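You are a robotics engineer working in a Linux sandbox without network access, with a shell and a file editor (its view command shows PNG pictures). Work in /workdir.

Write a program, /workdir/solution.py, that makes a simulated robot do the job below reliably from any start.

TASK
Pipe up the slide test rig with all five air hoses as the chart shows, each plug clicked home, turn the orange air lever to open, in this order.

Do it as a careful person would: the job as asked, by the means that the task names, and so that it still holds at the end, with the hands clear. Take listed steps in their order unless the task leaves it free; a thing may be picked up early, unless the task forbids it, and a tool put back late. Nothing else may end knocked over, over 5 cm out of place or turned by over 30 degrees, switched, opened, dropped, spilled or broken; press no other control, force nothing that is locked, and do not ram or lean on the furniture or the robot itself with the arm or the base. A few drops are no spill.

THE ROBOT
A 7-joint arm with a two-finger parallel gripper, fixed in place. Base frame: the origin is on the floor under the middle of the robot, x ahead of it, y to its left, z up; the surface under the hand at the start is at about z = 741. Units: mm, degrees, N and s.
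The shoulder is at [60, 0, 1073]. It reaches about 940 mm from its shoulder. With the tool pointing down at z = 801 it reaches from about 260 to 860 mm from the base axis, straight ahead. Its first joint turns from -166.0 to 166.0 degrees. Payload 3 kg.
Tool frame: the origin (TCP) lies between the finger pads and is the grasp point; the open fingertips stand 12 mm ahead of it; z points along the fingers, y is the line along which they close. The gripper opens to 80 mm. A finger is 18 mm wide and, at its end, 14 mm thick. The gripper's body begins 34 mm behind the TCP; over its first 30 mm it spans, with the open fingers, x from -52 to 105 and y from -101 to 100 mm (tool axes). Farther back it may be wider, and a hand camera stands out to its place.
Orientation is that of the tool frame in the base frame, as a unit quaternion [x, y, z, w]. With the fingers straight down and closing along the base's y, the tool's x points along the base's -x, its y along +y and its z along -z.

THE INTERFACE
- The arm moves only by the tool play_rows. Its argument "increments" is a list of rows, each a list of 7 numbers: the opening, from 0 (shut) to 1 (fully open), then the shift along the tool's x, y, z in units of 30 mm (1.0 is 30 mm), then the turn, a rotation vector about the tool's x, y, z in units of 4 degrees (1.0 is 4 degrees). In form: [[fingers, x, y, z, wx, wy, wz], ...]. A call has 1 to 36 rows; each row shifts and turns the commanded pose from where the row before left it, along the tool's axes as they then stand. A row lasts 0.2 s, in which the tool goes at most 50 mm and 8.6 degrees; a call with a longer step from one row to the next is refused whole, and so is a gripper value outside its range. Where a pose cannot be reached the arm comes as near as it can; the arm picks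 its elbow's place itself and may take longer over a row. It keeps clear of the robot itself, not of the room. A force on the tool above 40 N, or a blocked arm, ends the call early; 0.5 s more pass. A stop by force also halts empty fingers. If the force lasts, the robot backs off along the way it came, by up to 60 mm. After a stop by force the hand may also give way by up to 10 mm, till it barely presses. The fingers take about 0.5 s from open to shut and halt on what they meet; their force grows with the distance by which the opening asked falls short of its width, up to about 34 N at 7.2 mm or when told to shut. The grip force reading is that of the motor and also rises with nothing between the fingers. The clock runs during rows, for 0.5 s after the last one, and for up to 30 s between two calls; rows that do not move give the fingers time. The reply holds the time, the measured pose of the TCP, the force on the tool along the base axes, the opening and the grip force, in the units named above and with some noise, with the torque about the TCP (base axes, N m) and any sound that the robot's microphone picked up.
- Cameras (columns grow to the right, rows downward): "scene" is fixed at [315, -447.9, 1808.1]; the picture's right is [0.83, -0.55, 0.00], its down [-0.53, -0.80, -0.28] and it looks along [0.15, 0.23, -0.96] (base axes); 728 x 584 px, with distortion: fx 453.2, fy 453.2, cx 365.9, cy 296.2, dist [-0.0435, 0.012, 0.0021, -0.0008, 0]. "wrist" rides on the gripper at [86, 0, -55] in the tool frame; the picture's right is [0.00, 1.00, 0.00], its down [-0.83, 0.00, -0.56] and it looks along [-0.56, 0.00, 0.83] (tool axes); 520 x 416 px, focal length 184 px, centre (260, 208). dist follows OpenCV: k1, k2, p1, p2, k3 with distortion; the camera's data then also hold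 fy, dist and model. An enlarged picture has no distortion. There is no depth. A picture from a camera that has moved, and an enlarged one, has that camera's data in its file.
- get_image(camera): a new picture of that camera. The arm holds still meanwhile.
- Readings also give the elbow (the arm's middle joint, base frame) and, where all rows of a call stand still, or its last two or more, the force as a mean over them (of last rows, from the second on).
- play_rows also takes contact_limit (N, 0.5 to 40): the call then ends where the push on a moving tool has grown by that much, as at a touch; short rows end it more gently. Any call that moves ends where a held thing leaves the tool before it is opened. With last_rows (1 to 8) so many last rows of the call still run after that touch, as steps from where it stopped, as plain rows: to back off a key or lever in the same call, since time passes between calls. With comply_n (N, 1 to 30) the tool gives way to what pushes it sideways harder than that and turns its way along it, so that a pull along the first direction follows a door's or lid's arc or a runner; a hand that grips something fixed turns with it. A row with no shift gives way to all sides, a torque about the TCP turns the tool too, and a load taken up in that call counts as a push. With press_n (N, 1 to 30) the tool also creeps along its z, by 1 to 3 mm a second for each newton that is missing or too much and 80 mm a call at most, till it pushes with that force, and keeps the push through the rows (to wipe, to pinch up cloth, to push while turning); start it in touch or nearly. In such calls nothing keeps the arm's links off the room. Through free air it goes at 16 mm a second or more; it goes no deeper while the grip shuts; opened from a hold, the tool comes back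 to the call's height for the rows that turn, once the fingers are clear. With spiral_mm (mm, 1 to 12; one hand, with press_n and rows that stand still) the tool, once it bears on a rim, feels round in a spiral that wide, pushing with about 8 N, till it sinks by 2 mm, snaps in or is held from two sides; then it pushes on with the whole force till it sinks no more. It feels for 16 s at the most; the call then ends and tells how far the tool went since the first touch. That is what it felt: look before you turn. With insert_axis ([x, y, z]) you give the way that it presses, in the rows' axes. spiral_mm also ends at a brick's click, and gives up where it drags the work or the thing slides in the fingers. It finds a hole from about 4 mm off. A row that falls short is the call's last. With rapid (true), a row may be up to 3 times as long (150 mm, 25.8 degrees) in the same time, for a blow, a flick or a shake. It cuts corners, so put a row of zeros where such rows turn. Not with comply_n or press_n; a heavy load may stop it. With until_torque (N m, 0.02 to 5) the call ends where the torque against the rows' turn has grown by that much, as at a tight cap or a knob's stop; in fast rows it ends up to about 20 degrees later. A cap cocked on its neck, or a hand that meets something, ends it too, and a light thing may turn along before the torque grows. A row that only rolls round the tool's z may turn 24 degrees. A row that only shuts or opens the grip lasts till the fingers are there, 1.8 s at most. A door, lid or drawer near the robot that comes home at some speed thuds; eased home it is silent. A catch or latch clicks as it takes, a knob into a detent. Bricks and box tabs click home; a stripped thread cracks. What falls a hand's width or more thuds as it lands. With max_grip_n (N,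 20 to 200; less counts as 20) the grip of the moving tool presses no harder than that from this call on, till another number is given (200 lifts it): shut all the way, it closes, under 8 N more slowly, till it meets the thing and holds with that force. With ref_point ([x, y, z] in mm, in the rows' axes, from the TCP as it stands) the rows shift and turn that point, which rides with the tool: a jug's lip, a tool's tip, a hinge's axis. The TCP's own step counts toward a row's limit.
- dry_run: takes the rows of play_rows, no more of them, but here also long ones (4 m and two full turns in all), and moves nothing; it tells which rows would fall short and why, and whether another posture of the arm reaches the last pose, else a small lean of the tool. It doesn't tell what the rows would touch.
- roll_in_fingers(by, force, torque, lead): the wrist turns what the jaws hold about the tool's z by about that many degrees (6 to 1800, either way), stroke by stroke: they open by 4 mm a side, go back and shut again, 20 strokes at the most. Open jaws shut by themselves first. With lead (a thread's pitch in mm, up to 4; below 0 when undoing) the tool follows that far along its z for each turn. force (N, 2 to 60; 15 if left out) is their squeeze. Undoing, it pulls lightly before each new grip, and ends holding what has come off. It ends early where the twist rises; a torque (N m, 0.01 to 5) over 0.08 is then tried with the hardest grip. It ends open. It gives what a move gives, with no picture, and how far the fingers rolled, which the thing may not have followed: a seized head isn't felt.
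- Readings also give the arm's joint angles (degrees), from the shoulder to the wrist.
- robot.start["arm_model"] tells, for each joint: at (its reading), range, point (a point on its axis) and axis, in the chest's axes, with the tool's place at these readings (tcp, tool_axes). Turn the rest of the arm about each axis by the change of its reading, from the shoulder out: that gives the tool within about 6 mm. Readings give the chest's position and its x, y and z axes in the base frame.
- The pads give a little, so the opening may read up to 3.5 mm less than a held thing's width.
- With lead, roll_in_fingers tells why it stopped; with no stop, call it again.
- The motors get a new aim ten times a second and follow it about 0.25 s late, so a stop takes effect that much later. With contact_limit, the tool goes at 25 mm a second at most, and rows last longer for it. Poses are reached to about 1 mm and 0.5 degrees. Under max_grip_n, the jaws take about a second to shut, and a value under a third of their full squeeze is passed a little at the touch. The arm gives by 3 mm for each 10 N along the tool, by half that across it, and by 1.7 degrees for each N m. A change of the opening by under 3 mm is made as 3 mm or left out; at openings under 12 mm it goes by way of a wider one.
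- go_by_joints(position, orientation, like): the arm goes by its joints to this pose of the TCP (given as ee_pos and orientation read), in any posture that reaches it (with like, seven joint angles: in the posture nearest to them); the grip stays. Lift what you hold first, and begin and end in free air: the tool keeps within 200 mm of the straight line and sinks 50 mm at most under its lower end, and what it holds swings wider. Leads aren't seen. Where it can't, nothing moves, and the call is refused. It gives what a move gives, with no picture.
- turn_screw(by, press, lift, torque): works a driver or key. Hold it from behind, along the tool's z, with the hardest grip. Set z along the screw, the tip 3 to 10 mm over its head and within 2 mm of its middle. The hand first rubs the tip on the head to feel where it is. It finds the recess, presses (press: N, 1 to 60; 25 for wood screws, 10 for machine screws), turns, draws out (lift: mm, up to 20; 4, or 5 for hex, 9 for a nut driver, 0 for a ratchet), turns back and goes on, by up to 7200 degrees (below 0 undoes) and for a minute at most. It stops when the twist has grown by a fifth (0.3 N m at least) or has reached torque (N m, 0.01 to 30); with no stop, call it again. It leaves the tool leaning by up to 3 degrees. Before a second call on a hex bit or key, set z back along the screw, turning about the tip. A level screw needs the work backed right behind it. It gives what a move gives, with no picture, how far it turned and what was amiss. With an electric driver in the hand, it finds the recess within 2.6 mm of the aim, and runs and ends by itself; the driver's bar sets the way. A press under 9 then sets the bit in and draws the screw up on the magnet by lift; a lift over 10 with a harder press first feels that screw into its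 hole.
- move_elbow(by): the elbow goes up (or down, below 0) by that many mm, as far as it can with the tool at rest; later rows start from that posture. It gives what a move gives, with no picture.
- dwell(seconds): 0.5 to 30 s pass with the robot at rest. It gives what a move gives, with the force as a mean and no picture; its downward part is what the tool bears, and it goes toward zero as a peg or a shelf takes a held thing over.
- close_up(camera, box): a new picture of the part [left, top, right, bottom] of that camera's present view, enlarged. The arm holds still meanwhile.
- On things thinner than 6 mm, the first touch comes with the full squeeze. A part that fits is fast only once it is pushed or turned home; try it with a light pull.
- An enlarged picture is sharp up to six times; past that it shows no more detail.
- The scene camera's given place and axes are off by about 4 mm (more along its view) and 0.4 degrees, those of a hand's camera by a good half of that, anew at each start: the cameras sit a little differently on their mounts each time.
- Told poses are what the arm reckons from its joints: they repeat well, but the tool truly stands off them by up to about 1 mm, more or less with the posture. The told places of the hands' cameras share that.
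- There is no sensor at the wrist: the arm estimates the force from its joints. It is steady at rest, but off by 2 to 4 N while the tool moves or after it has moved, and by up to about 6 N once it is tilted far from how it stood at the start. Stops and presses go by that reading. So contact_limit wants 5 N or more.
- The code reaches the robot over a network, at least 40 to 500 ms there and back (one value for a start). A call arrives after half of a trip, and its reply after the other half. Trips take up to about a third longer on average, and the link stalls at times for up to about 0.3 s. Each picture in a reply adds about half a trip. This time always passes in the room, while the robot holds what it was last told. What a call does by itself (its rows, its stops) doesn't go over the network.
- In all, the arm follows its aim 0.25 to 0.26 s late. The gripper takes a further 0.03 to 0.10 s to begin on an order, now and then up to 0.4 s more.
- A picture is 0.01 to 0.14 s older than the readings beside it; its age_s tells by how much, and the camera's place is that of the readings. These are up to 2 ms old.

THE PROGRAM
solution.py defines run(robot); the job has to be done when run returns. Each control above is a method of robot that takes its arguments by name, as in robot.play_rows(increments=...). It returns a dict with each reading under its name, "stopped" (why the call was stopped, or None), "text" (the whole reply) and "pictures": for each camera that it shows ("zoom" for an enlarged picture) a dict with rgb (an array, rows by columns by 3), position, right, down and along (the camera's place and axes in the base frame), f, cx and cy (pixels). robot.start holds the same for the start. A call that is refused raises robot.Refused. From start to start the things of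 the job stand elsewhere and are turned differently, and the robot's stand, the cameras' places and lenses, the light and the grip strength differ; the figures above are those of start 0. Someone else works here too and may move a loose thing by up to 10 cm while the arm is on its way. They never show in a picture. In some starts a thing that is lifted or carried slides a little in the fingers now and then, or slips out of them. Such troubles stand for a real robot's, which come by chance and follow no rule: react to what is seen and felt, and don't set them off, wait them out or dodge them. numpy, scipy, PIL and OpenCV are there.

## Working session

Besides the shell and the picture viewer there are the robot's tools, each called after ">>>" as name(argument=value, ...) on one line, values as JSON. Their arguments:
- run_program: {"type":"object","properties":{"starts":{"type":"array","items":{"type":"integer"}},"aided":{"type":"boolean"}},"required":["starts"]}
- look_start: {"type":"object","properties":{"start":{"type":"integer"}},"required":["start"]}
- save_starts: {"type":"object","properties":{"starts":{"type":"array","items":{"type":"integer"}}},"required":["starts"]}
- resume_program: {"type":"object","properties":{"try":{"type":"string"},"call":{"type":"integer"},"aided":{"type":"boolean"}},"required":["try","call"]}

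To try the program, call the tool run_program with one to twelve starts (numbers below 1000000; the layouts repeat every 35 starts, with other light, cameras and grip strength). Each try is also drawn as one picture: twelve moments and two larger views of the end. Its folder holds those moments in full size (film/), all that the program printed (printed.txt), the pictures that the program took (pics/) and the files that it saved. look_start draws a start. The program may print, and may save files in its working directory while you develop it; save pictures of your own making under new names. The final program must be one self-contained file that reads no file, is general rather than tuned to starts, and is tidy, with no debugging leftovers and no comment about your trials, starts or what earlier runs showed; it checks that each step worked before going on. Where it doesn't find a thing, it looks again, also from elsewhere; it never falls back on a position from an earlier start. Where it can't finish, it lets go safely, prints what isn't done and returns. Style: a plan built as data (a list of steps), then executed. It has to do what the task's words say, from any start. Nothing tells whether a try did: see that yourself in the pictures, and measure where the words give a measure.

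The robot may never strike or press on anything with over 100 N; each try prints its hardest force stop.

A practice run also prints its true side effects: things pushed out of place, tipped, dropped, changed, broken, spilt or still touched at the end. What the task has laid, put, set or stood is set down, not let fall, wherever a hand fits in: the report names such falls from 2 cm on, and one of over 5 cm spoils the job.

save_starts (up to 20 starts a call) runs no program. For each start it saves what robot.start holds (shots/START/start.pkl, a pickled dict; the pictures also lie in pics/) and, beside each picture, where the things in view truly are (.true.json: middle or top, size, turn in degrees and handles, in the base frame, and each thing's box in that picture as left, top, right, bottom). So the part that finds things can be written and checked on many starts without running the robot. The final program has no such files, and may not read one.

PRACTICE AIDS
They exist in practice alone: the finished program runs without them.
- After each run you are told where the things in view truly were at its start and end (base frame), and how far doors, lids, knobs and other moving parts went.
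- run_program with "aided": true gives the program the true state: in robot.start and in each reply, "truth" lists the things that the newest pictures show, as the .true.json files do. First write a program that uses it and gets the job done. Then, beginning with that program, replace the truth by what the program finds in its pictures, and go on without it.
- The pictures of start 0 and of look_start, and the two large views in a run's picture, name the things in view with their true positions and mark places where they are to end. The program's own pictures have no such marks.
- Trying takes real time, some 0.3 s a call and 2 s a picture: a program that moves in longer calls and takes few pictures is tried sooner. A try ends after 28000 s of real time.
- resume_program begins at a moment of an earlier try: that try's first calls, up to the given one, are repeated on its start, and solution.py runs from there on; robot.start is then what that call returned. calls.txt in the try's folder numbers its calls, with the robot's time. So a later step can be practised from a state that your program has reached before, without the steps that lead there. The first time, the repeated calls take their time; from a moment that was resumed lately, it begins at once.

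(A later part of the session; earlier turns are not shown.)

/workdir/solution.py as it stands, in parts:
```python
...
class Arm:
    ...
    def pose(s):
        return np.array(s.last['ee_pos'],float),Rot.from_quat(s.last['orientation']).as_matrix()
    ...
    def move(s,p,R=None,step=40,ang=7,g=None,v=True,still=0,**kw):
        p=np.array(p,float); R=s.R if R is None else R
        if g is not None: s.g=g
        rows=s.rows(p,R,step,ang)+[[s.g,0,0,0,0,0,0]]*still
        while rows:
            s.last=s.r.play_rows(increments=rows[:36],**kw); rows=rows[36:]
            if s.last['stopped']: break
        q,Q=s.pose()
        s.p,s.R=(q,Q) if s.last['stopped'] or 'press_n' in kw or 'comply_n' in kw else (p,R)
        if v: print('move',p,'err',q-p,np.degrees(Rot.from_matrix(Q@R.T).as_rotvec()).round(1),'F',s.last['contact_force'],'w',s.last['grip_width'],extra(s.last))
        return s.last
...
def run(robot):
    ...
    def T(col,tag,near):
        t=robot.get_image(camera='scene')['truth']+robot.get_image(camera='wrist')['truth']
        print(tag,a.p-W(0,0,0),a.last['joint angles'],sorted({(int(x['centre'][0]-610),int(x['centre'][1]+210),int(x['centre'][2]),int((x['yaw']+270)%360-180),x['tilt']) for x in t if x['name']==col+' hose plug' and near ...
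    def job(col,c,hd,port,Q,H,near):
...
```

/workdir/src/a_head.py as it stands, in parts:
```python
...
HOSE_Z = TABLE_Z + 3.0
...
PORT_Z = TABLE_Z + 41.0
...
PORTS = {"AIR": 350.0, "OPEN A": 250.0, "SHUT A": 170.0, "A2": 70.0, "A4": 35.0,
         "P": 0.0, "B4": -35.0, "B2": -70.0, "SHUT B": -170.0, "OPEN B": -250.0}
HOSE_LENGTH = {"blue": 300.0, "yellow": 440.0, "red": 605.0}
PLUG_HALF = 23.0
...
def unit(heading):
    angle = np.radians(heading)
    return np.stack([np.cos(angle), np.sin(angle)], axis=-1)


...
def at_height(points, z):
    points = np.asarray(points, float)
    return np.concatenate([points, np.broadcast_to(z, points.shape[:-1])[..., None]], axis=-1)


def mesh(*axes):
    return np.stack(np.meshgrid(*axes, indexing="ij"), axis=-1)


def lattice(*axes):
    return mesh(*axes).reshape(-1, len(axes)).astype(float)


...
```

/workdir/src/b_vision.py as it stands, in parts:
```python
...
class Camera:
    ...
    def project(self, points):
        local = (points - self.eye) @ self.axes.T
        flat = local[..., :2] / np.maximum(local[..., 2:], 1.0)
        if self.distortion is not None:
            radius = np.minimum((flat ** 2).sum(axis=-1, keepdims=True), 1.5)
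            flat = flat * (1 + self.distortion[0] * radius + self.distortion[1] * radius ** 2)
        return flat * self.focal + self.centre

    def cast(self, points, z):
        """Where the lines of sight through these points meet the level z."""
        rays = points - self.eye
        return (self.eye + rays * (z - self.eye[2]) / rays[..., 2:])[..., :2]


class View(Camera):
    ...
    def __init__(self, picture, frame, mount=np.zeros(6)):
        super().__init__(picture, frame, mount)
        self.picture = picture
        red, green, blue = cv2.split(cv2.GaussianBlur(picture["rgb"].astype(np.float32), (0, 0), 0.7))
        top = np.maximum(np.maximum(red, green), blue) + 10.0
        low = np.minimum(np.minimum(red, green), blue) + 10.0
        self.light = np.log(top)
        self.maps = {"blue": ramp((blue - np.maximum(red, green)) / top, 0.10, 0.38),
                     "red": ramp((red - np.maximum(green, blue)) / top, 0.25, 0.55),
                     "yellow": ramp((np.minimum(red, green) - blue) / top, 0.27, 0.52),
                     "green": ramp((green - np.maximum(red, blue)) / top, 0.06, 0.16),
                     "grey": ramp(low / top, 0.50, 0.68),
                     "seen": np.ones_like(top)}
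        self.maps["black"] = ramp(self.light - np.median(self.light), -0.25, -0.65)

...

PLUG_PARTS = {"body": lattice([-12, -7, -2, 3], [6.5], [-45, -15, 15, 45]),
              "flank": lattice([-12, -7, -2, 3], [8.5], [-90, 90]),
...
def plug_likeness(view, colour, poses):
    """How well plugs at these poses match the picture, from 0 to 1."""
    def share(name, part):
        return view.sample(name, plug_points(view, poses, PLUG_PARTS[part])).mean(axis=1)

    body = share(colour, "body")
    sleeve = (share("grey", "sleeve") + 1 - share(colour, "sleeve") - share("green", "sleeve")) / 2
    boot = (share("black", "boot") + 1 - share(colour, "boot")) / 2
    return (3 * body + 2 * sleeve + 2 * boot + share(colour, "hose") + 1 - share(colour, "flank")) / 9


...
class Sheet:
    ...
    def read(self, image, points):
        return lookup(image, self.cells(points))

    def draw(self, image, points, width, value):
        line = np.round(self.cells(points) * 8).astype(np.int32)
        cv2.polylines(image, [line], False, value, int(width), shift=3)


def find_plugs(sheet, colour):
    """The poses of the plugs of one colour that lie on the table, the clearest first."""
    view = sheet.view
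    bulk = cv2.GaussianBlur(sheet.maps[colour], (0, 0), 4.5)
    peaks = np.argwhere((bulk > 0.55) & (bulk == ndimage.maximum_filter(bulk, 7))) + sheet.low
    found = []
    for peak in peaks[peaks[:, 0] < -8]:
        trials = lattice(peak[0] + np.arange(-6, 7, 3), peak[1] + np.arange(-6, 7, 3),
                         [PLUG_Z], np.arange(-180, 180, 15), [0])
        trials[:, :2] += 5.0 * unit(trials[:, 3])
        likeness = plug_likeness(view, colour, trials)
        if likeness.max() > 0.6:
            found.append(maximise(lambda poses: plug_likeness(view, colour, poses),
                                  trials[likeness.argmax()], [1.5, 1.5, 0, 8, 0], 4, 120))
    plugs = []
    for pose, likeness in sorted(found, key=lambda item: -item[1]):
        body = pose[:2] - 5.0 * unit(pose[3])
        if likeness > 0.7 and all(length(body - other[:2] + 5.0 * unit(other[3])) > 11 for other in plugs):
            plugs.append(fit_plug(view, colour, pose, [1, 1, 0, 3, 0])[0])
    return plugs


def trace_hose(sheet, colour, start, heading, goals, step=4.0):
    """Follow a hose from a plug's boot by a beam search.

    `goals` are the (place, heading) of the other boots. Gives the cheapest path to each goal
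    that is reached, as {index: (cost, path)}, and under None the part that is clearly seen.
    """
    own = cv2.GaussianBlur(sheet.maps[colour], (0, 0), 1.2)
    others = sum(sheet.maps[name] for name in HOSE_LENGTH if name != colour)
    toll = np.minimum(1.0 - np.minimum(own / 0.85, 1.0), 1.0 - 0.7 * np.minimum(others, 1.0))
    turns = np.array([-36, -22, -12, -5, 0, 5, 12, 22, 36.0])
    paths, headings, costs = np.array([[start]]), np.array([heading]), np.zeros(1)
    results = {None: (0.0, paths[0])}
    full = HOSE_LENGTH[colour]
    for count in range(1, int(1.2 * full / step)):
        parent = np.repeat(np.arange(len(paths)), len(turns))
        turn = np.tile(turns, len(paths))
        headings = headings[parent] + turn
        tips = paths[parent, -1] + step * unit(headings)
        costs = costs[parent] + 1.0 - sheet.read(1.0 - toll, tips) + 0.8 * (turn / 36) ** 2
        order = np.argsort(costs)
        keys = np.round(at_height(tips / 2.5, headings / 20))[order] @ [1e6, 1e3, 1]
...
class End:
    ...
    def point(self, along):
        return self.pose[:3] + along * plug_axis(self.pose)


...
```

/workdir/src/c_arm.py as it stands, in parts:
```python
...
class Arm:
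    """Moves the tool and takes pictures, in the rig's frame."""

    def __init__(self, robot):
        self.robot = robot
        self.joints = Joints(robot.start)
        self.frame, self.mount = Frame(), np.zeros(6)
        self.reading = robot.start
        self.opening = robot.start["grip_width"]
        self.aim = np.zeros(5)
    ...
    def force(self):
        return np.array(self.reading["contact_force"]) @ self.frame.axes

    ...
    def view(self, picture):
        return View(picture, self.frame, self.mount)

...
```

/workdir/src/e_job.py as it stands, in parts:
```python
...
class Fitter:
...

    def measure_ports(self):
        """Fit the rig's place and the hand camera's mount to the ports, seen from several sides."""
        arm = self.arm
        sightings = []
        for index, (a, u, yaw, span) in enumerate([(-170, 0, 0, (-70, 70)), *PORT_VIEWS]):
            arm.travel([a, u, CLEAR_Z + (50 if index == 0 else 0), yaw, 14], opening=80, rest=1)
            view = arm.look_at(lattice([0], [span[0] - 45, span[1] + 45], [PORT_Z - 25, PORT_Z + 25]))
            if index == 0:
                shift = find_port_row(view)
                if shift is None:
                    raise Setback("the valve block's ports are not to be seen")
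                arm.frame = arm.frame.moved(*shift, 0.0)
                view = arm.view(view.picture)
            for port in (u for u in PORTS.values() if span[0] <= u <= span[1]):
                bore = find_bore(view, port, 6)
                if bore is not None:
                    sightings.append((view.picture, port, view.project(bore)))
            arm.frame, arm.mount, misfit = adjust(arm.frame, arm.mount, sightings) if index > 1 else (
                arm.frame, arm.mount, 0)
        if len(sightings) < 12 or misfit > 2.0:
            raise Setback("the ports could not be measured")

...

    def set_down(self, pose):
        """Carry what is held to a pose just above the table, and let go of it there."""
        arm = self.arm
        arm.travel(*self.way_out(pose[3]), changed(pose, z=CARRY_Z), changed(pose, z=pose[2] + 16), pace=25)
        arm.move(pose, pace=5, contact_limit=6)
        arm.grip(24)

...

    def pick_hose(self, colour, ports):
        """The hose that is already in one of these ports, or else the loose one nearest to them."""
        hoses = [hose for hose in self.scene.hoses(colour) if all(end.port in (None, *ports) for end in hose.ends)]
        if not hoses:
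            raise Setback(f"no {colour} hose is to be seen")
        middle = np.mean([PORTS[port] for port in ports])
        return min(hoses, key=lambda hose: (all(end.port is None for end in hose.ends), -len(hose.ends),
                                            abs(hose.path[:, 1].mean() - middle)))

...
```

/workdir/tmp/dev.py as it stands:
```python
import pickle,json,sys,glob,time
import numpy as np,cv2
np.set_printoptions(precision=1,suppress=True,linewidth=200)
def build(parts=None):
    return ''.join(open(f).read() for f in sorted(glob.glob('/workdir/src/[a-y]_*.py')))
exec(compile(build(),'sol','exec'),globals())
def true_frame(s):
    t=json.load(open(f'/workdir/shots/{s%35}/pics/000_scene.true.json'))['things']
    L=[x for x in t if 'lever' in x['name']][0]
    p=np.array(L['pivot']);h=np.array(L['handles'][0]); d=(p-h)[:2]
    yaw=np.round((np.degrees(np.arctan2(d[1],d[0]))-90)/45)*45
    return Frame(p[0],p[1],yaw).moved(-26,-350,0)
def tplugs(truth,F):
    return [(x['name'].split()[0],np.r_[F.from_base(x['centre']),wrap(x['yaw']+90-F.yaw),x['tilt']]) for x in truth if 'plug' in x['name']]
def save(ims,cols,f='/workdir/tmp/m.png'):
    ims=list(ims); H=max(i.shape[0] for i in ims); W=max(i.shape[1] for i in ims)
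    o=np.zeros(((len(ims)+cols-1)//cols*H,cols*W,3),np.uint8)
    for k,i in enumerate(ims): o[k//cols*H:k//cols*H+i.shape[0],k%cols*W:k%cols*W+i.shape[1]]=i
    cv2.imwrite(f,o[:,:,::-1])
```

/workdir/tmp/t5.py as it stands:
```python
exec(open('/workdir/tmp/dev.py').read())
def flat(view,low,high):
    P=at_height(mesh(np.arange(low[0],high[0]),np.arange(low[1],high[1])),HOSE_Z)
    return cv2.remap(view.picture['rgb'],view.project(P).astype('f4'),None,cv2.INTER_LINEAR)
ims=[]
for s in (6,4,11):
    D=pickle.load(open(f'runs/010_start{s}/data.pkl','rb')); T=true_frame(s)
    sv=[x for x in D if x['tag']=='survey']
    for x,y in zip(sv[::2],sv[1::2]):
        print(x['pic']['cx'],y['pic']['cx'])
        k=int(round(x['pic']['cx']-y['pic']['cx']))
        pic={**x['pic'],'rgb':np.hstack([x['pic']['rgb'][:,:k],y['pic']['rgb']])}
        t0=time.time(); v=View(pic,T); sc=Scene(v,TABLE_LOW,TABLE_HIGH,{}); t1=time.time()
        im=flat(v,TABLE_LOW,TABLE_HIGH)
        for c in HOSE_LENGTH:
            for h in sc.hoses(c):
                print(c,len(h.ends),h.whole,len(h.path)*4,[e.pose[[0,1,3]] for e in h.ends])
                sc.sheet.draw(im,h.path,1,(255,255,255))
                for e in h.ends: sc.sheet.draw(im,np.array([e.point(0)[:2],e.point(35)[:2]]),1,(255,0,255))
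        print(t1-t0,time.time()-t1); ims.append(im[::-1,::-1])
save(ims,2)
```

View /workdir/tmp/m.png

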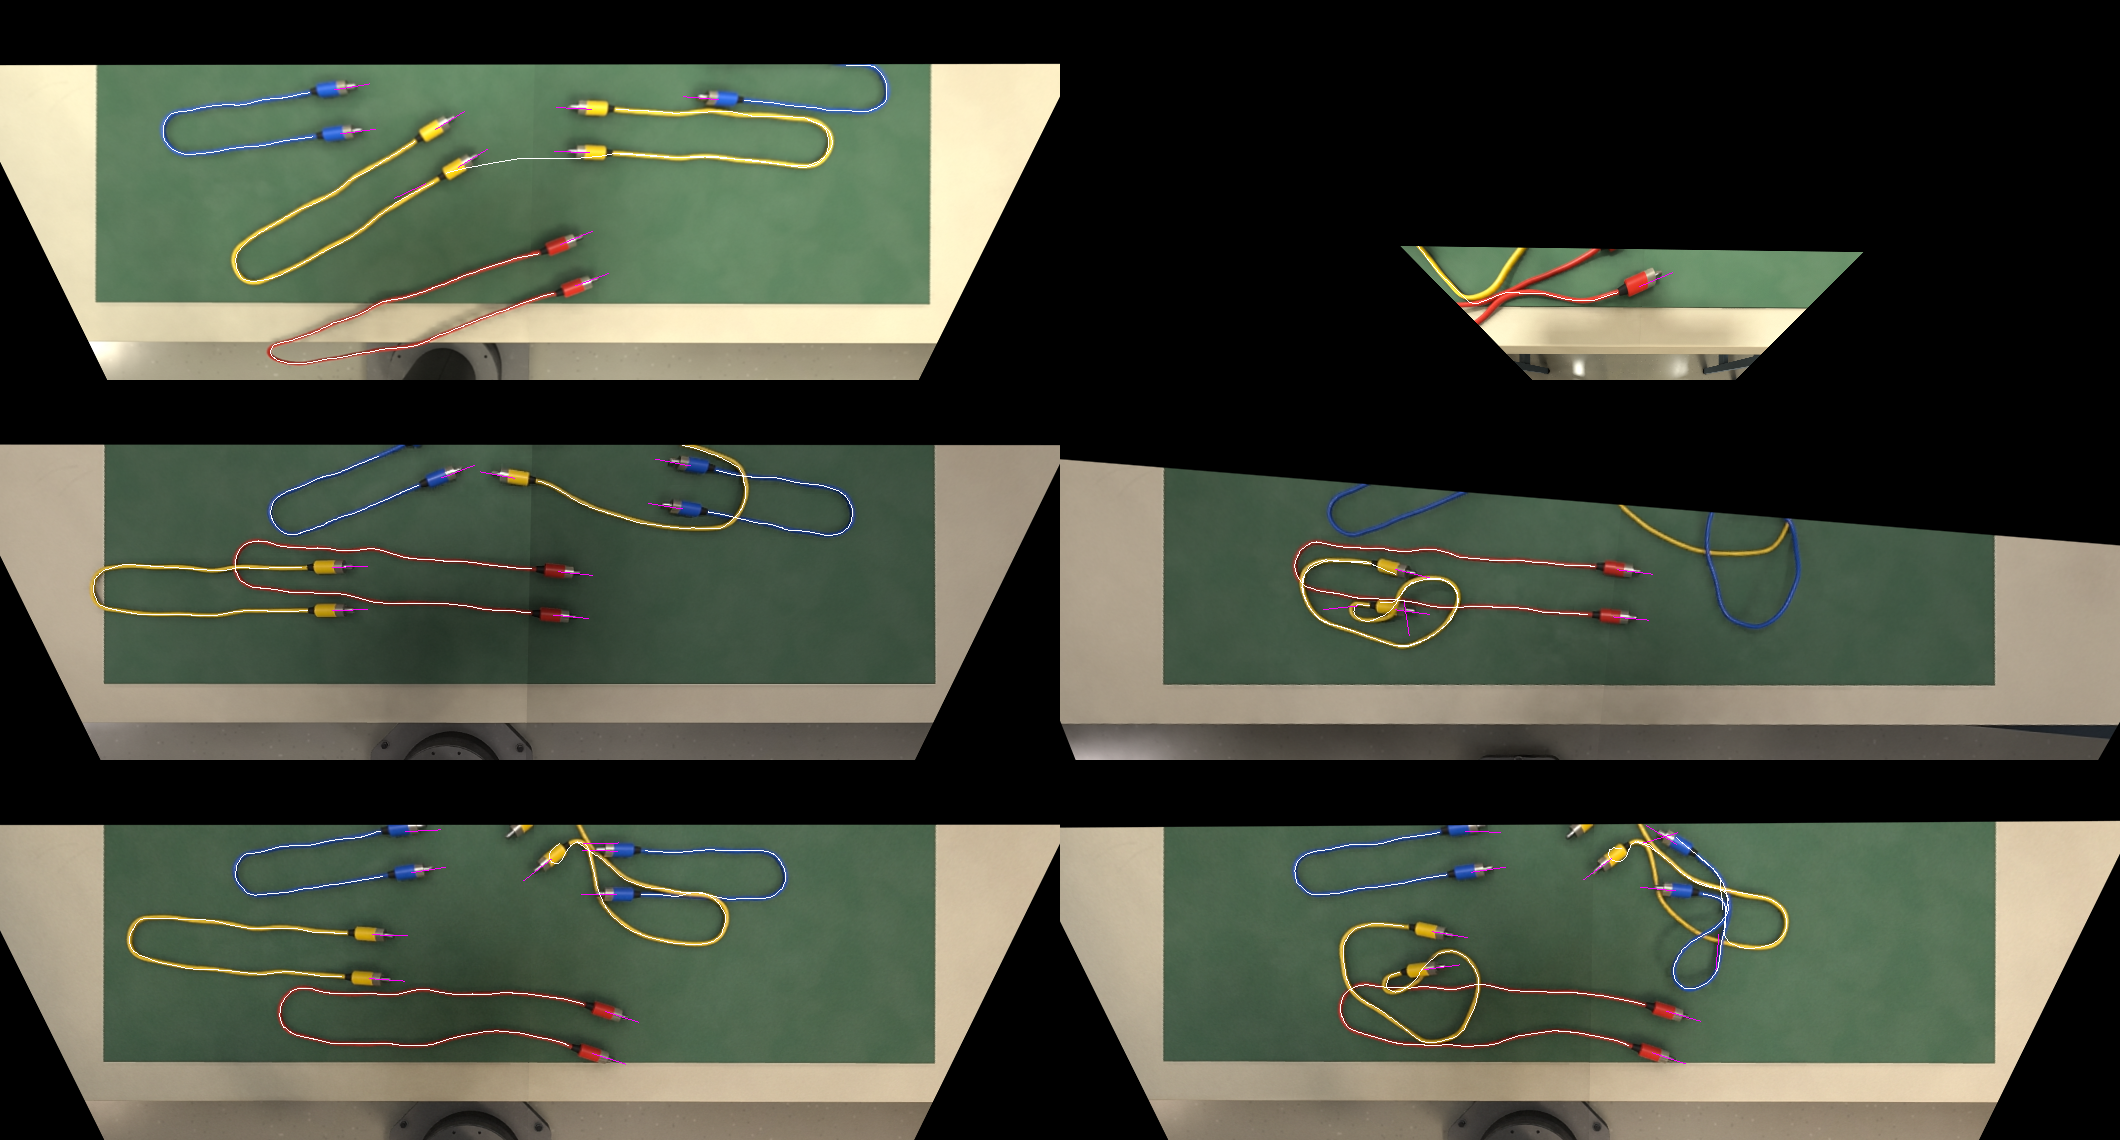

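```bash
cd /workdir; df -h . | tail -1; ls runs/012_start6 runs/012_start6/pics | head -30; python3 - <<'E'
s=open('src/b_vision.py').read()
s=s.replace('''    return (3 * body + 2 * sleeve + 2 * boot + share(colour, "hose") + 1 - share(colour, "flank")) / 9''',
'''    outline = (share(colour, "hose") + 1 - share(colour, "flank")) / 2
    return (body ** 2 * np.prod(0.2 + 0.8 * np.clip([sleeve, boot, outline], 0, 1), axis=0)) ** 0.4''')
s=s.replace('"body": lattice([-12, -7, -2, 3], [6.5], [-45, -15, 15, 45])','"body": lattice([-12, -7, -2, 3], [6.5], [-55, -20, 20, 55])')
s=s.replace('/ top, 0.27, 0.52)','/ top, 0.30, 0.58)')
s=s.replace('likeness.max() > 0.6:','likeness.max() > 0.5:')
s=s.replace('''def trace_hose(sheet, colour, start, heading, goals, step=4.0):''','''def trace_hose(sheet, colour, start, heading, goals, step=4.0):''')
s=s.replace('''    others = sum(sheet.maps[name] for name in HOSE_LENGTH if name != colour)
''','''    others = sum(sheet.maps[name] for name in HOSE_LENGTH if name != colour)
    for place, toward in goals:
        body = place + np.array([[12.0], [32.0]]) * unit(toward)
        sheet.draw(own, body, 15, 0.0)
        sheet.draw(others, body, 15, 0.7)
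''')
open('src/b_vision.py','w').write(s)
s=open('src/a_head.py').read()
s=s.replace('{"blue": 300.0, "yellow": 440.0, "red": 605.0}','{"blue": 315.0, "yellow": 455.0, "red": 625.0}')
open('src/a_head.py','w').write(s)
s=open('tmp/t5.py').read()
s=s.replace("[e.pose[[0,1,3]] for e in h.ends]","[np.r_[e.pose[[0,1,3]],100*plug_likeness(v,c,e.pose[None])] for e in h.ends]").replace("print(x['pic']['cx'],y['pic']['cx'])","")
open('tmp/t5.py','w').write(s)
E
python3 tmp/t5.py
cat > src/z_dev.py <<'E'


# ===== development only =====
import pickle as _pickle, time as _time, functools as _ft, traceback as _tb
np.set_printoptions(precision=1, suppress=True, linewidth=220)
_LOG = []
_ST = {'t': 0.0, 'n': 0, 'truth': None}
def _say(*a): print(f"[{_ST['t']:.0f}s c{len(_LOG)} p{_ST['n']}]", *a, flush=True)
class _Rec:
    def __init__(s, r): s._r = r; s.start = r.start; s.Refused = r.Refused
    def __getattr__(s, name):
        def f(**kw):
            rep = getattr(s._r, name)(**kw)
            _ST['t'] = rep.get('time', _ST['t']); _ST['n'] += len(rep.get('pictures') or {})
            if rep.get('truth'): _ST['truth'] = rep['truth']
            c = dict(rep); c['pictures'] = {k: {**p, 'rgb': cv2.imencode('.png', p['rgb'])[1]} for k, p in (rep.get('pictures') or {}).items()}
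            _LOG.append((name, kw, c))
            heard = [l for l in rep['text'].splitlines() if l.startswith('heard')]
            if rep['stopped'] or heard: _say('   ', name, str(rep['stopped'])[:110], heard, 'F', rep.get('contact_force'))
            return rep
        return f
def _wrap(cls, name, before=None, after=None):
    g = getattr(cls, name)
    @_ft.wraps(g)
    def f(self, *a, **k):
        if before: before(self, *a, **k)
        r = g(self, *a, **k)
        if after: after(self, r, *a, **k)
        return r
    setattr(cls, name, f)
def _flat(view, low, high):
    P = at_height(mesh(np.arange(low[0], high[0]), np.arange(low[1], high[1])), HOSE_Z)
    return cv2.remap(view.picture['rgb'], view.project(P).astype('f4'), None, cv2.INTER_LINEAR)
_SV = []
def _after_survey(self, sc):
    im = _flat(sc.sheet.view, TABLE_LOW, (25, TABLE_HIGH[1]))
    for c, es in sc.ends.items():
        for e in es:
            p = sc.sheet.view.cast(np.array([e.point(22), e.point(36)]), HOSE_Z)
            sc.sheet.draw(im, p, 2, (0, 255, 255) if e.port else (255, 0, 255))
    _SV.append([im, f"{len(_SV)} c{len(_LOG)}"])
    _say(f'survey {len(_SV)-1}', ' '.join(f"{c[0]}:" + ','.join(f"{e.port}({e.pose[0]:.0f})" if e.port else f"({e.pose[0]:.0f} {e.pose[1]:.0f} {e.pose[3]:.0f})" for e in es) for c, es in sc.ends.items()))
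_wrap(Fitter, 'survey', after=_after_survey)
def _after_pick(self, h, *a):
    self.scene.sheet.draw(_SV[-1][0], h.path, 1, (255, 255, 255))
    if not h.whole or len(h.ends) < 2: _say('hose not whole', len(h.ends))
_wrap(Fitter, 'pick_hose', after=_after_pick)
def _b_plug(self, hose, end, grasp, port):
    _say('PLUG', hose.colour, port, end.pose[[0, 1, 3]], f'cost {grasp.cost:.1f}', grasp.pose, grasp.flipped)
    _SV[-1][1] += ' plug ' + port
    self.scene.sheet.draw(_SV[-1][0], end.pose[:2] + 26 * unit(np.arange(0, 361, 20)), 1, (255, 255, 255))
_wrap(Fitter, 'plug_in', before=_b_plug)
_wrap(Fitter, 'tug', before=lambda self, h, *a: _say('TUG', h.colour))
def _b_down(self, pose, *a):
    _say('  set down', pose); _SV[-1][1] += ' down'
    self.scene.sheet.draw(_SV[-1][0], np.array([self.arm.pose[:2], pose[:2]]), 2, (255, 128, 255))
_wrap(Fitter, 'set_down', before=_b_down)
_wrap(Fitter, 'take', after=lambda self, r, g: _say(f'  took cost {g.cost:.1f}', g.pose, f'open {g.opening:.0f} dz {self.arm.pose[2]-g.pose[2]:.1f} w', self.arm.width, 'j', np.array(self.arm.reading['joint angles']).round()))
_wrap(Fitter, 'sight', after=lambda self, r, c, port, e: _say('  sight', None if r[0] is None else np.r_[r[0][:3] - self.arm.pose[:3], r[0][3:]], 'bore', r[1][1:] - [PORTS[port], PORT_Z], 'w', self.arm.width))
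def _after_move(self, r, *poses, **k):
    if k.get('pace') == 2.5: _ST.setdefault('push', []).append(f"{poses[-1][0]-_ST['home'][0]:.0f}:" + str(np.r_[(self.pose - _ST['home'])[[0, 2]], self.force[[0, 2]]]))
_wrap(Arm, 'move', after=_after_move)
_wrap(Fitter, 'push', before=lambda self, h: _ST.update(home=h, push=[]), after=lambda self, r, h: _say('  push', r, *_ST['push']))
_wrap(Fitter, 'measure_ports', after=lambda self, r: _say('frame', self.arm.frame.origin, round(self.arm.frame.yaw, 2), 'mount', self.arm.mount))
_run = run
def run(robot):
    t0 = _time.time()
    try:
        _run(_Rec(robot))
    except Exception:
        print(_tb.format_exc()[-1500:])
    _say('END real', round(_time.time() - t0), 'cpu', round(_time.process_time()))
    if getattr(robot, 'replay', False): return
    _pickle.dump((robot.start, _LOG), open('log.pkl', 'wb'))
    ims = []
    for im, label in _SV:
        im = cv2.resize(im[::-1, ::-1], None, fx=0.62, fy=0.62, interpolation=cv2.INTER_AREA)
        cv2.putText(im, label, (5, im.shape[0] - 6), 0, 0.55, (0, 0, 255), 2); ims.append(im)
    if ims:
        ims += [ims[0] * 0] * (-len(ims) % 3)
        cv2.imwrite('surveys.png', np.vstack([np.hstack(ims[k:k + 3]) for k in range(0, len(ims), 3)])[:, :, ::-1])
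E
cat > tmp/mk.sh <<'E'
#!/bin/bash
cd /workdir
if [ "$1" = clean ]; then cat src/[a-y]_*.py > solution.py; else cat src/[a-z]_*.py > solution.py; fi
python3 -c "import ast;ast.parse(open('solution.py').read())" && wc -l solution.py
E
chmod +x tmp/mk.sh; tmp/mk.sh
```

```text
/dev/vda        252G  1.7G   80G   3% /
runs/012_start6:
calls.txt
film
film.png
pics
printed.txt
solution.py

runs/012_start6/pics:
000_scene.json
000_scene.png
000_wrist.json
000_wrist.png
010_scene.json
010_scene.png
011_wrist.json
011_wrist.png
013_scene.json
013_scene.png
014_wrist.json
014_wrist.png
016_scene.json
016_scene.png
017_wrist.json
017_wrist.png
019_scene.json
019_scene.png
020_wrist.json
020_wrist.png
030_scene.json
blue 2 True 328 [array([-134.4,  218.5,  -82.5,   92.5]), array([-90.4, 224.5, -80.3,  90.6])]
blue 1 False 216 [array([-100.1, -158.8,   85.3,   90. ])]
yellow 2 True 460 [array([-153.5,  -30.3,   86.4,   83.4]), array([-109.8,  -31.9,   87. ,   84. ])]
yellow 2 True 464 [array([-168.2,  101.3,  -58.4,   87.4]), array([-130.5,  124.1,  -58. ,   84.5])]
red 2 True 592 [array([-286.4,  -16.5,  -69.4,   94. ]), array([-245.3,   -0.9,  -69.2,   95.1])]
1.2247300148010254 1.3560903072357178
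red 1 False 232 [array([-286.8,  -20.4,  -67. ,  100. ])]
0.2581980228424072 0.2570044994354248
blue 2 True 316 [array([-129.5, -123.2,   80.5,   95.4]), array([ -86.5, -130.7,   79. ,   93.3])]
blue 1 False 316 [array([-98.5, 117.8, -68.8,  90.9])]
yellow 2 True 456 [array([-231. ,  226.4,  -89.2,   91.6]), array([-188. ,  227.2,  -88.5,   89.6])]
yellow 1 False 456 [array([-98.5,  44.9,  78.5,  79.3])]
red 2 True 628 [array([-235.7,    5.6,  -95.4,   97.5]), array([-192.2,    1.3,  -96.4,   98.2])]
0.9395136833190918 1.1620218753814697
yellow 2 True 452 [array([-230.2,  224.2,  -97.5,   83.2]), array([-190.1,  223.9, -103.4,   82.7])]
red 2 True 628 [array([-190.4,    1.6,  -96.8,   89.4]), array([-237.5,    5.8,  -95.3,   88.7])]
0.532559871673584 0.7196276187896729
blue 2 True 324 [array([-72.2, 154.1, -87.1,  56.7]), array([-113.2,  148.2,  -81.2,   93. ])]
blue 2 True 320 [array([-91.9, -57.7,  88.7,  90.6]), array([-135.5,  -57.3,   89.2,   93.8])]
yellow 2 True 460 [array([-175.2,  187.1,  -92.4,   88.6]), array([-219.2,  190.3,  -94.2,   88.9])]
yellow 1 False 456 [array([-99.6,   8.1, 128.3,  78.3])]
red 2 True 632 [array([-293.9,  -32.8, -107.8,   98.7]), array([-252. ,  -46.1, -107.9,   98.4])]
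1.032379388809204 1.2817931175231934
blue 2 True 324 [array([-112.9,  148.3,  -81.5,   95.4]), array([-72.2, 154.2, -90.3,  52.1])]
blue 2 True 316 [array([-131.5,  -55.9,   84. ,   93. ]), array([-84.9, -57.2,  58. ,  91.9])]
yellow 2 True 456 [array([-172.3,  186.7,  -99.7,   87.4]), array([-210.2,  195.2,  -82.6,   82.8])]
yellow 1 False 452 [array([-99.6,   7.7, 127.4,  79.7])]
red 2 True 632 [array([-293.3,  -33.3, -108.3,   99.5]), array([-251.8,  -47. , -106.4,   98.9])]
1.068101167678833 1.2689557075500488
1249 solution.py
```

```bash
cd /workdir; wc -l src/*
```

```text
  117 src/a_head.py
  372 src/b_vision.py
  164 src/c_arm.py
  184 src/d_plan.py
  331 src/e_job.py
   81 src/z_dev.py
 1249 total
```

>>> run_program(starts=[6], aided=true)

```text
start 6: the program ran to its end; ended at 681 s after 361 calls; force stops 0; side effects: none; picture: runs/013_start6/film.png
truly, at the start (base frame, mm): red air hose middle [288.0, -57.0, 739.0]; red hose plug middle [324.0, -231.0, 748.0], turned -159.0 degrees; red hose plug middle [365.0, -215.0, 748.0], turned -159.0 degrees; yellow air hose middle [390.0, 15.0, 744.0]; yellow hose plug middle [441.0, -113.0, 748.0], turned -149.0 degrees; yellow hose plug middle [479.0, -90.0, 748.0], turned -149.0 degrees; blue air hose middle [482.0, 107.0, 745.0]; blue hose plug middle [474.0, 4.0, 748.0], turned -172.0 degrees; blue hose plug middle [518.0, 10.0, 748.0], turned -172.0 degrees; yellow air hose middle [473.0, -379.0, 744.0]; yellow hose plug middle [456.0, -243.0, 748.0], turned -2.0 degrees; yellow hose plug middle [500.0, -244.0, 748.0], turned -2.0 degrees; blue air hose middle [526.0, -473.0, 745.0]; blue hose plug middle [510.0, -371.0, 748.0], turned -4.0 degrees; blue hose plug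 middle [554.0, -374.0, 748.0], turned -4.0 degrees; orange air lever middle [636.0, 104.0, 836.0], turned to 0.0 degrees (shut 0.0, open 90.0)
truly, at the end (base frame, mm): red air hose middle [385.0, 31.0, 752.0]; red hose plug middle [324.0, -233.0, 749.0], turned -156.0 degrees; red hose plug middle [597.0, 140.0, 782.0], turned -91.0 degrees; yellow air hose middle [482.0, -35.0, 761.0]; yellow hose plug middle [597.0, -175.0, 782.0], turned -90.0 degrees; yellow hose plug middle [596.0, 40.0, 783.0], turned -91.0 degrees; blue air hose middle [501.0, -77.0, 764.0]; blue hose plug middle [597.0, -140.0, 782.0], turned -90.0 degrees; blue hose plug middle [597.0, -40.0, 782.0], turned -89.0 degrees; yellow air hose middle [536.0, -388.0, 769.0]; yellow hose plug middle [597.0, -245.0, 782.0], turned -90.0 degrees; yellow hose plug middle [597.0, -460.0, 782.0], turned -90.0 degrees; blue air hose middle [501.0, -331.0, 766.0]; blue hose plug middle [597.0, -280.0, 782.0], turned -89.0 degrees; blue hose plug middle [597.0, -380.0, 782.0], turned -90.0 degrees; orange air lever middle [636.0, 104.0, 836.0], turned to 0.0 degrees (shut 0.0, open 90.0)
truly, parts that move: orange air lever turns from 0 (shut) to 90 (open) degrees: 0 at the start, 0 to 0 on the way, 0 at the end
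297 p77] survey 20 b:A2(-12),SHUT A(-12),B2(-13),SHUT B(-12) y:OPEN A(-12),A4(-13),B4(-13),OPEN B(-13) r:(-174 56 -30),(-285 -21 -63)
[553s c297 p77] PLUG red AIR [-174.    56.3  -29.5] cost 3.5 [-180.1   59.7  755.2  150.5    0. ] True
[567s c303 p78]   took cost 3.5 [-180.7   59.4  755.2  151.1    0. ] open 21 dz -0.1 w 11.8 j [ -36.   22.    8.  152.  -26.    7. -154.]
[567s c303 p78]   set down [-180.    39.4  756.2  150.     0. ]
[580s c310 p80] survey 21 b:A2(-12),SHUT A(-12),B2(-12),SHUT B(-12) y:OPEN A(-12),A4(-12),B4(-12),OPEN B(-12) r:(-173 36 -30),(-284 -21 -62)
[580s c310 p80] PLUG red AIR [-172.7   36.4  -29.8] cost 3.5 [-178.8   39.8  755.2  150.2    0. ] True
[595s c316 p81]   took cost 3.5 [-179.5   39.8  755.2  150.8    0. ] open 21 dz 0.0 w 11.8 j [ -26.   22.    0.  152.   -3.    6. -173.]
[595s c316 p81]   set down [-180.    19.7  756.2  150.     0. ]
[606s c322 p83] survey 22 b:A2(-12),SHUT A(-12),B2(-12),SHUT B(-12) y:OPEN A(-12),A4(-12),B4(-13),OPEN B(-12) r:(-175 17 -29),(-285 -21 -61)
[606s c322 p83] PLUG red AIR [-175.    17.1  -29.3] cost 1.3 [-181.1   20.5  757.3    0.7   17. ] False
[619s c328 p84]   took cost 1.3 [-181.6   20.2  757.3    0.1   17. ] open 33 dz 0.0 w 11.8 j [ -36.   27.   15.  138.  119.   -0. -142.]
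[624s c330 p85]   sight [ 9.  -0.2 -9.1  0.5  1.7] bore [ 0.2 -0.3] w 11.8
[629s c333 p85]     play_rows None ['heard: snap'] F [-14.1, -1.7, 3.2]
[630s c334 p85]   push True -5:[-6.7 -0.2 -7.4  2.6] 5:[  1.1  -0.1 -14.1   3.2]
[639s c339 p87] survey 23 b:A2(-12),SHUT A(-12),B2(-12),SHUT B(-12) y:OPEN A(-12),A4(-12),B4(-12),OPEN B(-12) r:AIR(-12),(-285 -23 -55)
[639s c339 p87] TUG red
[651s c345 p88]   took cost 0.0 [-162.8  325.1  753.5   14.7    0. ] open 17 dz 0.3 w 3.2 j [ 14.  22.   1. 152.  -5.   6.   6.]
[651s c345 p88]   set down [-126.8  332.1  760.2    8.4    0. ]
[660s c351 p90] survey 24 b:A2(-12),SHUT A(-12),B2(-12),SHUT B(-12) y:OPEN A(-12),A4(-12),B4(-13),OPEN B(-12) r:AIR(-12),(-284 -22 -61)
[660s c351 p90] TUG red
[672s c356 p91]     play_rows stopped in row 4: the force on the tool changed by as much as was asked; the commanded pose now lies on the ro [] F [-0.7, -1.4, 0.6]
[673s c357 p91]   took cost 0.0 [-202.1  307.4  753.5    4.6    0. ] open 17 dz 0.6 w 2.5 j [ 13.  20.   1. 160.  -6.   0.  15.]
[673s c357 p91]   set down [-168.6  337.4  760.2    0.5    0. ]
Stopped: the red hose could not be plugged into P and AIR. Not done: connect red P AIR; open_lever
[681s c361 p91] END real 1049 cpu 56
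```

```bash
cd /workdir; head -105 runs/013_start6/printed.txt | grep -v survey | cut -c1-170
```

```text
[21s c12 p6] frame [ 608.6 -211.2    0.3] -0.08 mount [-1.3 -0.9 -0.   0.1  0.3  0.2]
[25s c15 p8] PLUG blue A2 [-134.3  215.2  -80.5] cost 3.3 [-135.5  222.1  755.2  -80.5    0. ] False
[38s c21 p9]   took cost 3.3 [-136.4  221.8  755.2  -82.2    0. ] open 21 dz 0.5 w 11.8 j [ 18.  23. -11. 149.  27.   9.  64.]
[38s c21 p9]   set down [-160.   261.8  756.2    0.     0. ]
[48s c27 p11] PLUG blue A2 [-152.4  259.9   -1.9] cost 0.0 [-159.4  260.1  756.9   -1.9   13. ] False
[61s c33 p12]   took cost 0.0 [-159.7  259.3  756.9   -1.4   13. ] open 21 dz -0.3 w 11.8 j [ 27.  26. -25. 158. -30. -17.  37.]
[64s c35 p13]   sight [10.7  0.  -9.2 -0.4  1.7] bore [ 0.6 -0.8] w 11.8
[71s c39 p13]     play_rows None ['heard: snap'] F [-16.4, 1.0, 2.0]
[73s c40 p13]   push True -5:[-5.9 -0.9 -5.   0.5] 5:[ -1.1  -0.9 -19.9   4. ] 8:[  2.7  -1.  -16.4   2. ]
[79s c45 p15] PLUG blue SHUT A [-71.3 234.3  16.2] cost 0.3 [-78.  232.3 756.9   1.2  13. ] False
[90s c51 p16]   took cost 0.2 [-78.7 231.9 756.9   1.3  13. ] open 26 dz 0.3 w 11.8 j [  4.  28.  -4. 147. -11.  -8.  11.]
[93s c53 p17]   sight [11.   0.4 -9.3  0.6  1.5] bore [ 0.3 -0.4] w 11.8
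[100s c57 p17]     play_rows None ['heard: snap'] F [-14.2, 0.0, 3.1]
[101s c58 p17]   push True -5:[-5.9 -0.5 -3.   1.7] 5:[ -0.9  -0.2 -18.    4.3] 8:[  2.5  -0.7 -14.2   3.1]
[105s c62 p19] TUG blue
[118s c68 p20]   took cost 0.6 [-109.2 -282.9  753.5  -64.8    0. ] open 26 dz 0.5 w 2.7 j [-42.  47.  -7.  99.   8.  35.  12.]
[118s c68 p20]   set down [-299.7 -122.2  760.2  -95.     0. ]
[129s c74 p22] PLUG blue B2 [-194.6 -123.4  -13.7] cost 0.3 [-201.4 -121.8  756.6  -13.7   10. ] False
[140s c80 p23]   took cost 0.3 [-201.9 -121.6  756.6  -13.3   10. ] open 21 dz 0.7 w 11.6 j [-46.  28.   7. 141.  36.   3. -63.]
[143s c82 p24]   sight [ 8.7  0.  -9.9 -0.1  1.7] bore [ 0.2 -0.4] w 11.6
[149s c85 p24]     play_rows None ['heard: snap'] F [-11.3, -0.6, 3.7]
[150s c86 p24]   push True -5:[-5.9 -0.9 -4.7  1.2] 5:[  1.4  -0.9 -11.3   3.7]
[154s c90 p26] PLUG blue SHUT B [ -92.4 -161.9   -3.9] cost 0.3 [ -96.4 -161.6  756.9   -3.9   13. ] False
[165s c96 p27]   took cost 0.0 [ -99.3 -161.2  756.9   -3.3   13. ] open 21 dz 0.5 w 11.6 j [-40.  36.   2. 122.  29.  12. -64.]
[167s c98 p28]   sight [ 6.4 -0.1 -9.5 -0.3  0.4] bore [ 0.3 -0.3] w 11.6
[173s c101 p28]     play_rows None ['heard: snap'] F [-12.9, 0.5, 0.9]
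[174s c102 p28]   push True -5:[-7.1 -0.4 -6.8  1.6] 5:[  0.3  -0.5 -12.9   0.9]
[178s c106 p30] TUG yellow
[191s c112 p31]   took cost 0.2 [-168.1  183.   753.5  -59.1    0. ] open 17 dz 1.0 w 2.7 j [ -2.  20.  -1. 156.   3.   4.  53.]
[191s c112 p31]   set down [-186.2  292.3  760.2  -76.6    0. ]
[201s c118 p33] PLUG yellow OPEN A [-159.3  225.   -63.3] cost 2.0 [-162.5  231.2  756.9  -21.3   13. ] False
[213s c124 p34]   took cost 2.0 [-163.3  230.5  756.9  -21.6   13. ] open 42 dz 0.1 w 11.6 j [ 44.  34. -48. 152. -65. -21.  91.]
[216s c126 p35]   sight [16.3 -0.2 -8.9 -0.6  2.5] bore [ 0.3 -0.2] w 11.6
[216s c126 p35]   set down [-80.  250.4 757.9   0.   13. ]
[224s c132 p37] PLUG yellow OPEN A [-67.3 251.    0. ] cost 0.1 [-74.3 251.  756.9   0.   13. ] False
[236s c138 p38]   took cost 0.0 [-74.6 250.2 756.9  -0.4  13. ] open 21 dz -0.1 w 11.6 j [  1.  29.  -5. 140. -56.  -4.  53.]
[239s c140 p39]   sight [ 9.9 -0.2 -9.7 -0.8  2.1] bore [ 0.2 -0.5] w 11.6
[246s c144 p39]     play_rows None ['heard: snap'] F [-16.1, -2.3, 2.9]
[247s c145 p39]   push True -5:[-5.8 -0.3 -2.6 -0.8] 5:[ -1.3  -0.2 -16.4   3.1] 8:[  2.6  -0.3 -16.1   2.9]
[251s c149 p41] PLUG yellow A4 [-166.8   96.9  -58.2] cost 4.9 [-169.   100.3  755.2  -88.2    0. ] False
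[264s c155 p42]   took cost 4.8 [-169.6   99.8  755.2  -88.2    0. ] open 33 dz 0.9 w 11.6 j [-37.  22.  12. 152. -38.   8. 101.]
[264s c155 p42]   set down [-180.    79.1  756.2    0.     0. ]
[270s c157 p42]     play_rows stopped in row 4: the force on the tool changed by as much as was asked; the commanded pose now lies on the ro [] F [-1.9, -0.6, 2.2]
[277s c162 p44] PLUG yellow A4 [-173.1   78.2   -0.3] cost 0.0 [-180.1   78.2  756.9   -0.3   13. ] False
[289s c168 p45]   took cost 0.0 [-180.4   77.5  756.9   -1.7   13. ] open 21 dz 0.4 w 11.6 j [-58.  34.  46. 152.  63. -22. -82.]
[292s c170 p46]   sight [ 7.1  0.  -9.8 -0.5  0.8] bore [ 0.1 -0.1] w 11.6
[298s c173 p46]     play_rows None ['heard: snap'] F [-12.2, 0.3, 0.2]
[299s c174 p46]   push True -5:[-7.1 -0.4 -4.  -0.7] 5:[  1.1  -0.5 -12.2   0.2]
[302s c178 p48] PLUG yellow B4 [-152.3  -33.4   87.5] cost 0.0 [-152.6  -40.4  756.9   87.5   13. ] False
[316s c184 p49]   took cost 0.0 [-153.2  -39.2  756.9   88.1   13. ] open 21 dz 0.2 w 11.8 j [ -11.   30.  -21.  133.   43.   32. -156.]
[320s c186 p50]   sight [ 6.2 -0.1 -8.2  0.1  1.3] bore [0.1 0.5] w 11.8
[326s c189 p50]     play_rows None ['heard: snap'] F [-18.1, 2.1, 3.0]
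[327s c190 p50]   push True -5:[ -6.3  -0.2 -10.2   2.3] 5:[  0.8  -0.5 -18.1   3. ]
[334s c195 p52] PLUG yellow OPEN B [-108.6  -33.1   88.6] cost 3.9 [-108.7  -40.1  756.9   73.6   13. ] False
[346s c201 p53]   took cost 4.9 [-109.1  -37.7  756.9   73.2   13. ] open 26 dz -0.6 w 12.0 j [ -33.   30.    2.  130.   28.   25. -129.]
[350s c203 p54]   sight [ 4.  -0.  -8.2  0.1  2.9] bore [0.4 0.1] w 12.0
[356s c206 p54]     play_rows None ['heard: snap'] F [-10.9, 2.0, 2.2]
[357s c207 p54]   push True -5:[-6.5 -0.7 -5.   0.7] 5:[  1.4  -0.6 -10.9   2.2]
[361s c211 p56] PLUG red AIR [-243.8   -4.2  -69.4] cost 3.5 [-246.3    2.4  755.2  110.6    0. ] True
[375s c217 p57]   took cost 3.5 [-247.     1.7  755.2  110.8    0. ] open 21 dz 0.4 w 11.8 j [ -15.   21.  -10.  156.   44.    6. -179.]
[375s c217 p57]   set down [-220.    21.6  756.2  150.     0. ]
[387s c223 p59] hose not whole 2
[387s c223 p59] PLUG red AIR [-213.2   18.2  -29.8] cost 3.5 [-219.3   21.7  755.2  150.2    0. ] True
[402s c229 p60]   took cost 3.5 [-219.9   21.4  755.2  149.6    0. ] open 21 dz -0.1 w 11.8 j [ -31.   20.    0.  156.   -2.    4. -178.]
[402s c229 p60]   set down [-220.    41.4  756.2  150.     0. ]
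[414s c235 p62] PLUG red AIR [-213.6   38.4  -31.3] cost 3.5 [-219.6   42.1  755.2  148.7    0. ] True
[429s c241 p63]   took cost 3.5 [-220.3   41.8  755.2  149.4    0. ] open 21 dz 0.4 w 11.8 j [ -34.   20.    2.  158.  -20.    3. -161.]
[429s c241 p63]   set down [-220.    61.9  756.2  150.     0. ]
[443s c248 p65] PLUG red AIR [-213.4   59.2  -28.3] cost 3.5 [-219.5   62.5  755.2  151.7    0. ] True
[458s c254 p66]   took cost 3.5 [-220.    62.2  755.2  151.9    0. ] open 21 dz 0.4 w 11.8 j [ -20.   19.   -1.  159.   12.    2. -186.]
[458s c254 p66]   set down [-200.    82.7  756.2  150.     0. ]
[469s c260 p68] PLUG red AIR [-195.1   78.1  -15.4] cost 3.5 [-201.8   80.   755.2  164.6    0. ] True
[485s c266 p69]   took cost 3.5 [-202.5   79.8  755.2  165.5    0. ] open 21 dz 0.4 w 11.8 j [ -18.   20.   -1.  158.    5.    2. -190.]
[485s c266 p69]   set down [-200.    99.8  756.2  150.     0. ]
[496s c272 p71] PLUG red AIR [-193.4   95.9  -14.2] cost 3.5 [-200.1   97.6  755.2  165.8    0. ] True
[512s c278 p72]   took cost 3.5 [-200.9   97.4  755.2  165.5    0. ] open 21 dz 0.7 w 11.6 j [ -20.   19.    1.  159.   -8.    2. -178.]
[512s c278 p72]   set down [-180.    78.2  756.2  150.     0. ]
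[524s c284 p74] PLUG red AIR [-173.    75.5  -24.8] cost 3.5 [-179.3   78.4  755.2  155.2    0. ] True
[539s c290 p75]   took cost 3.5 [-180.3   77.8  755.2  155.2    0. ] open 21 dz 0.3 w 11.6 j [ -32.   21.    6.  154.  -23.    6. -158.]
[539s c290 p75]   set down [-180.    58.3  756.2  150.     0. ]
[553s c297 p77] PLUG red AIR [-174.    56.3  -29.5] cost 3.5 [-180.1   59.7  755.2  150.5    0. ] True
[567s c303 p78]   took cost 3.5 [-180.7   59.4  755.2  151.1    0. ] open 21 dz -0.1 w 11.8 j [ -36.   22.    8.  152.  -26.    7. -154.]
[567s c303 p78]   set down [-180.    39.4  756.2  150.     0. ]
```

View /workdir/runs/013_start6/surveys.png

```text
The path /workdir/runs/013_start6/surveys.png does not exist. Please provide a valid path.
```

```bash
cd /workdir; find runs/013_start6 -not -path '*/pics/*' -not -path '*/film/*' | xargs ls -lad; ls; grep stopped runs/013_start6/printed.txt | head -1
```

```text
drwxr-xr-x 4 agent agent    4096 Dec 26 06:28 runs/013_start6
-rw-r--r-- 1 agent agent    7708 Jan  1  1970 runs/013_start6/calls.txt
drwxr-xr-x 2 agent agent    4096 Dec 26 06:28 runs/013_start6/film
-rw-r--r-- 1 agent agent 1268580 Jan  1  1970 runs/013_start6/film.png
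drwxr-xr-x 2 agent agent   12288 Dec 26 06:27 runs/013_start6/pics
-rw-r--r-- 1 agent agent   13086 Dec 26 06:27 runs/013_start6/printed.txt
-rw-r--r-- 1 agent agent   58375 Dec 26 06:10 runs/013_start6/solution.py
pics
runs
shots
solution.py
src
start0
tmp
[270s c157 p42]     play_rows stopped in row 4: the force on the tool changed by as much as was asked; the commanded pose now lies on the ro [] F [-1.9, -0.6, 2.2]
```

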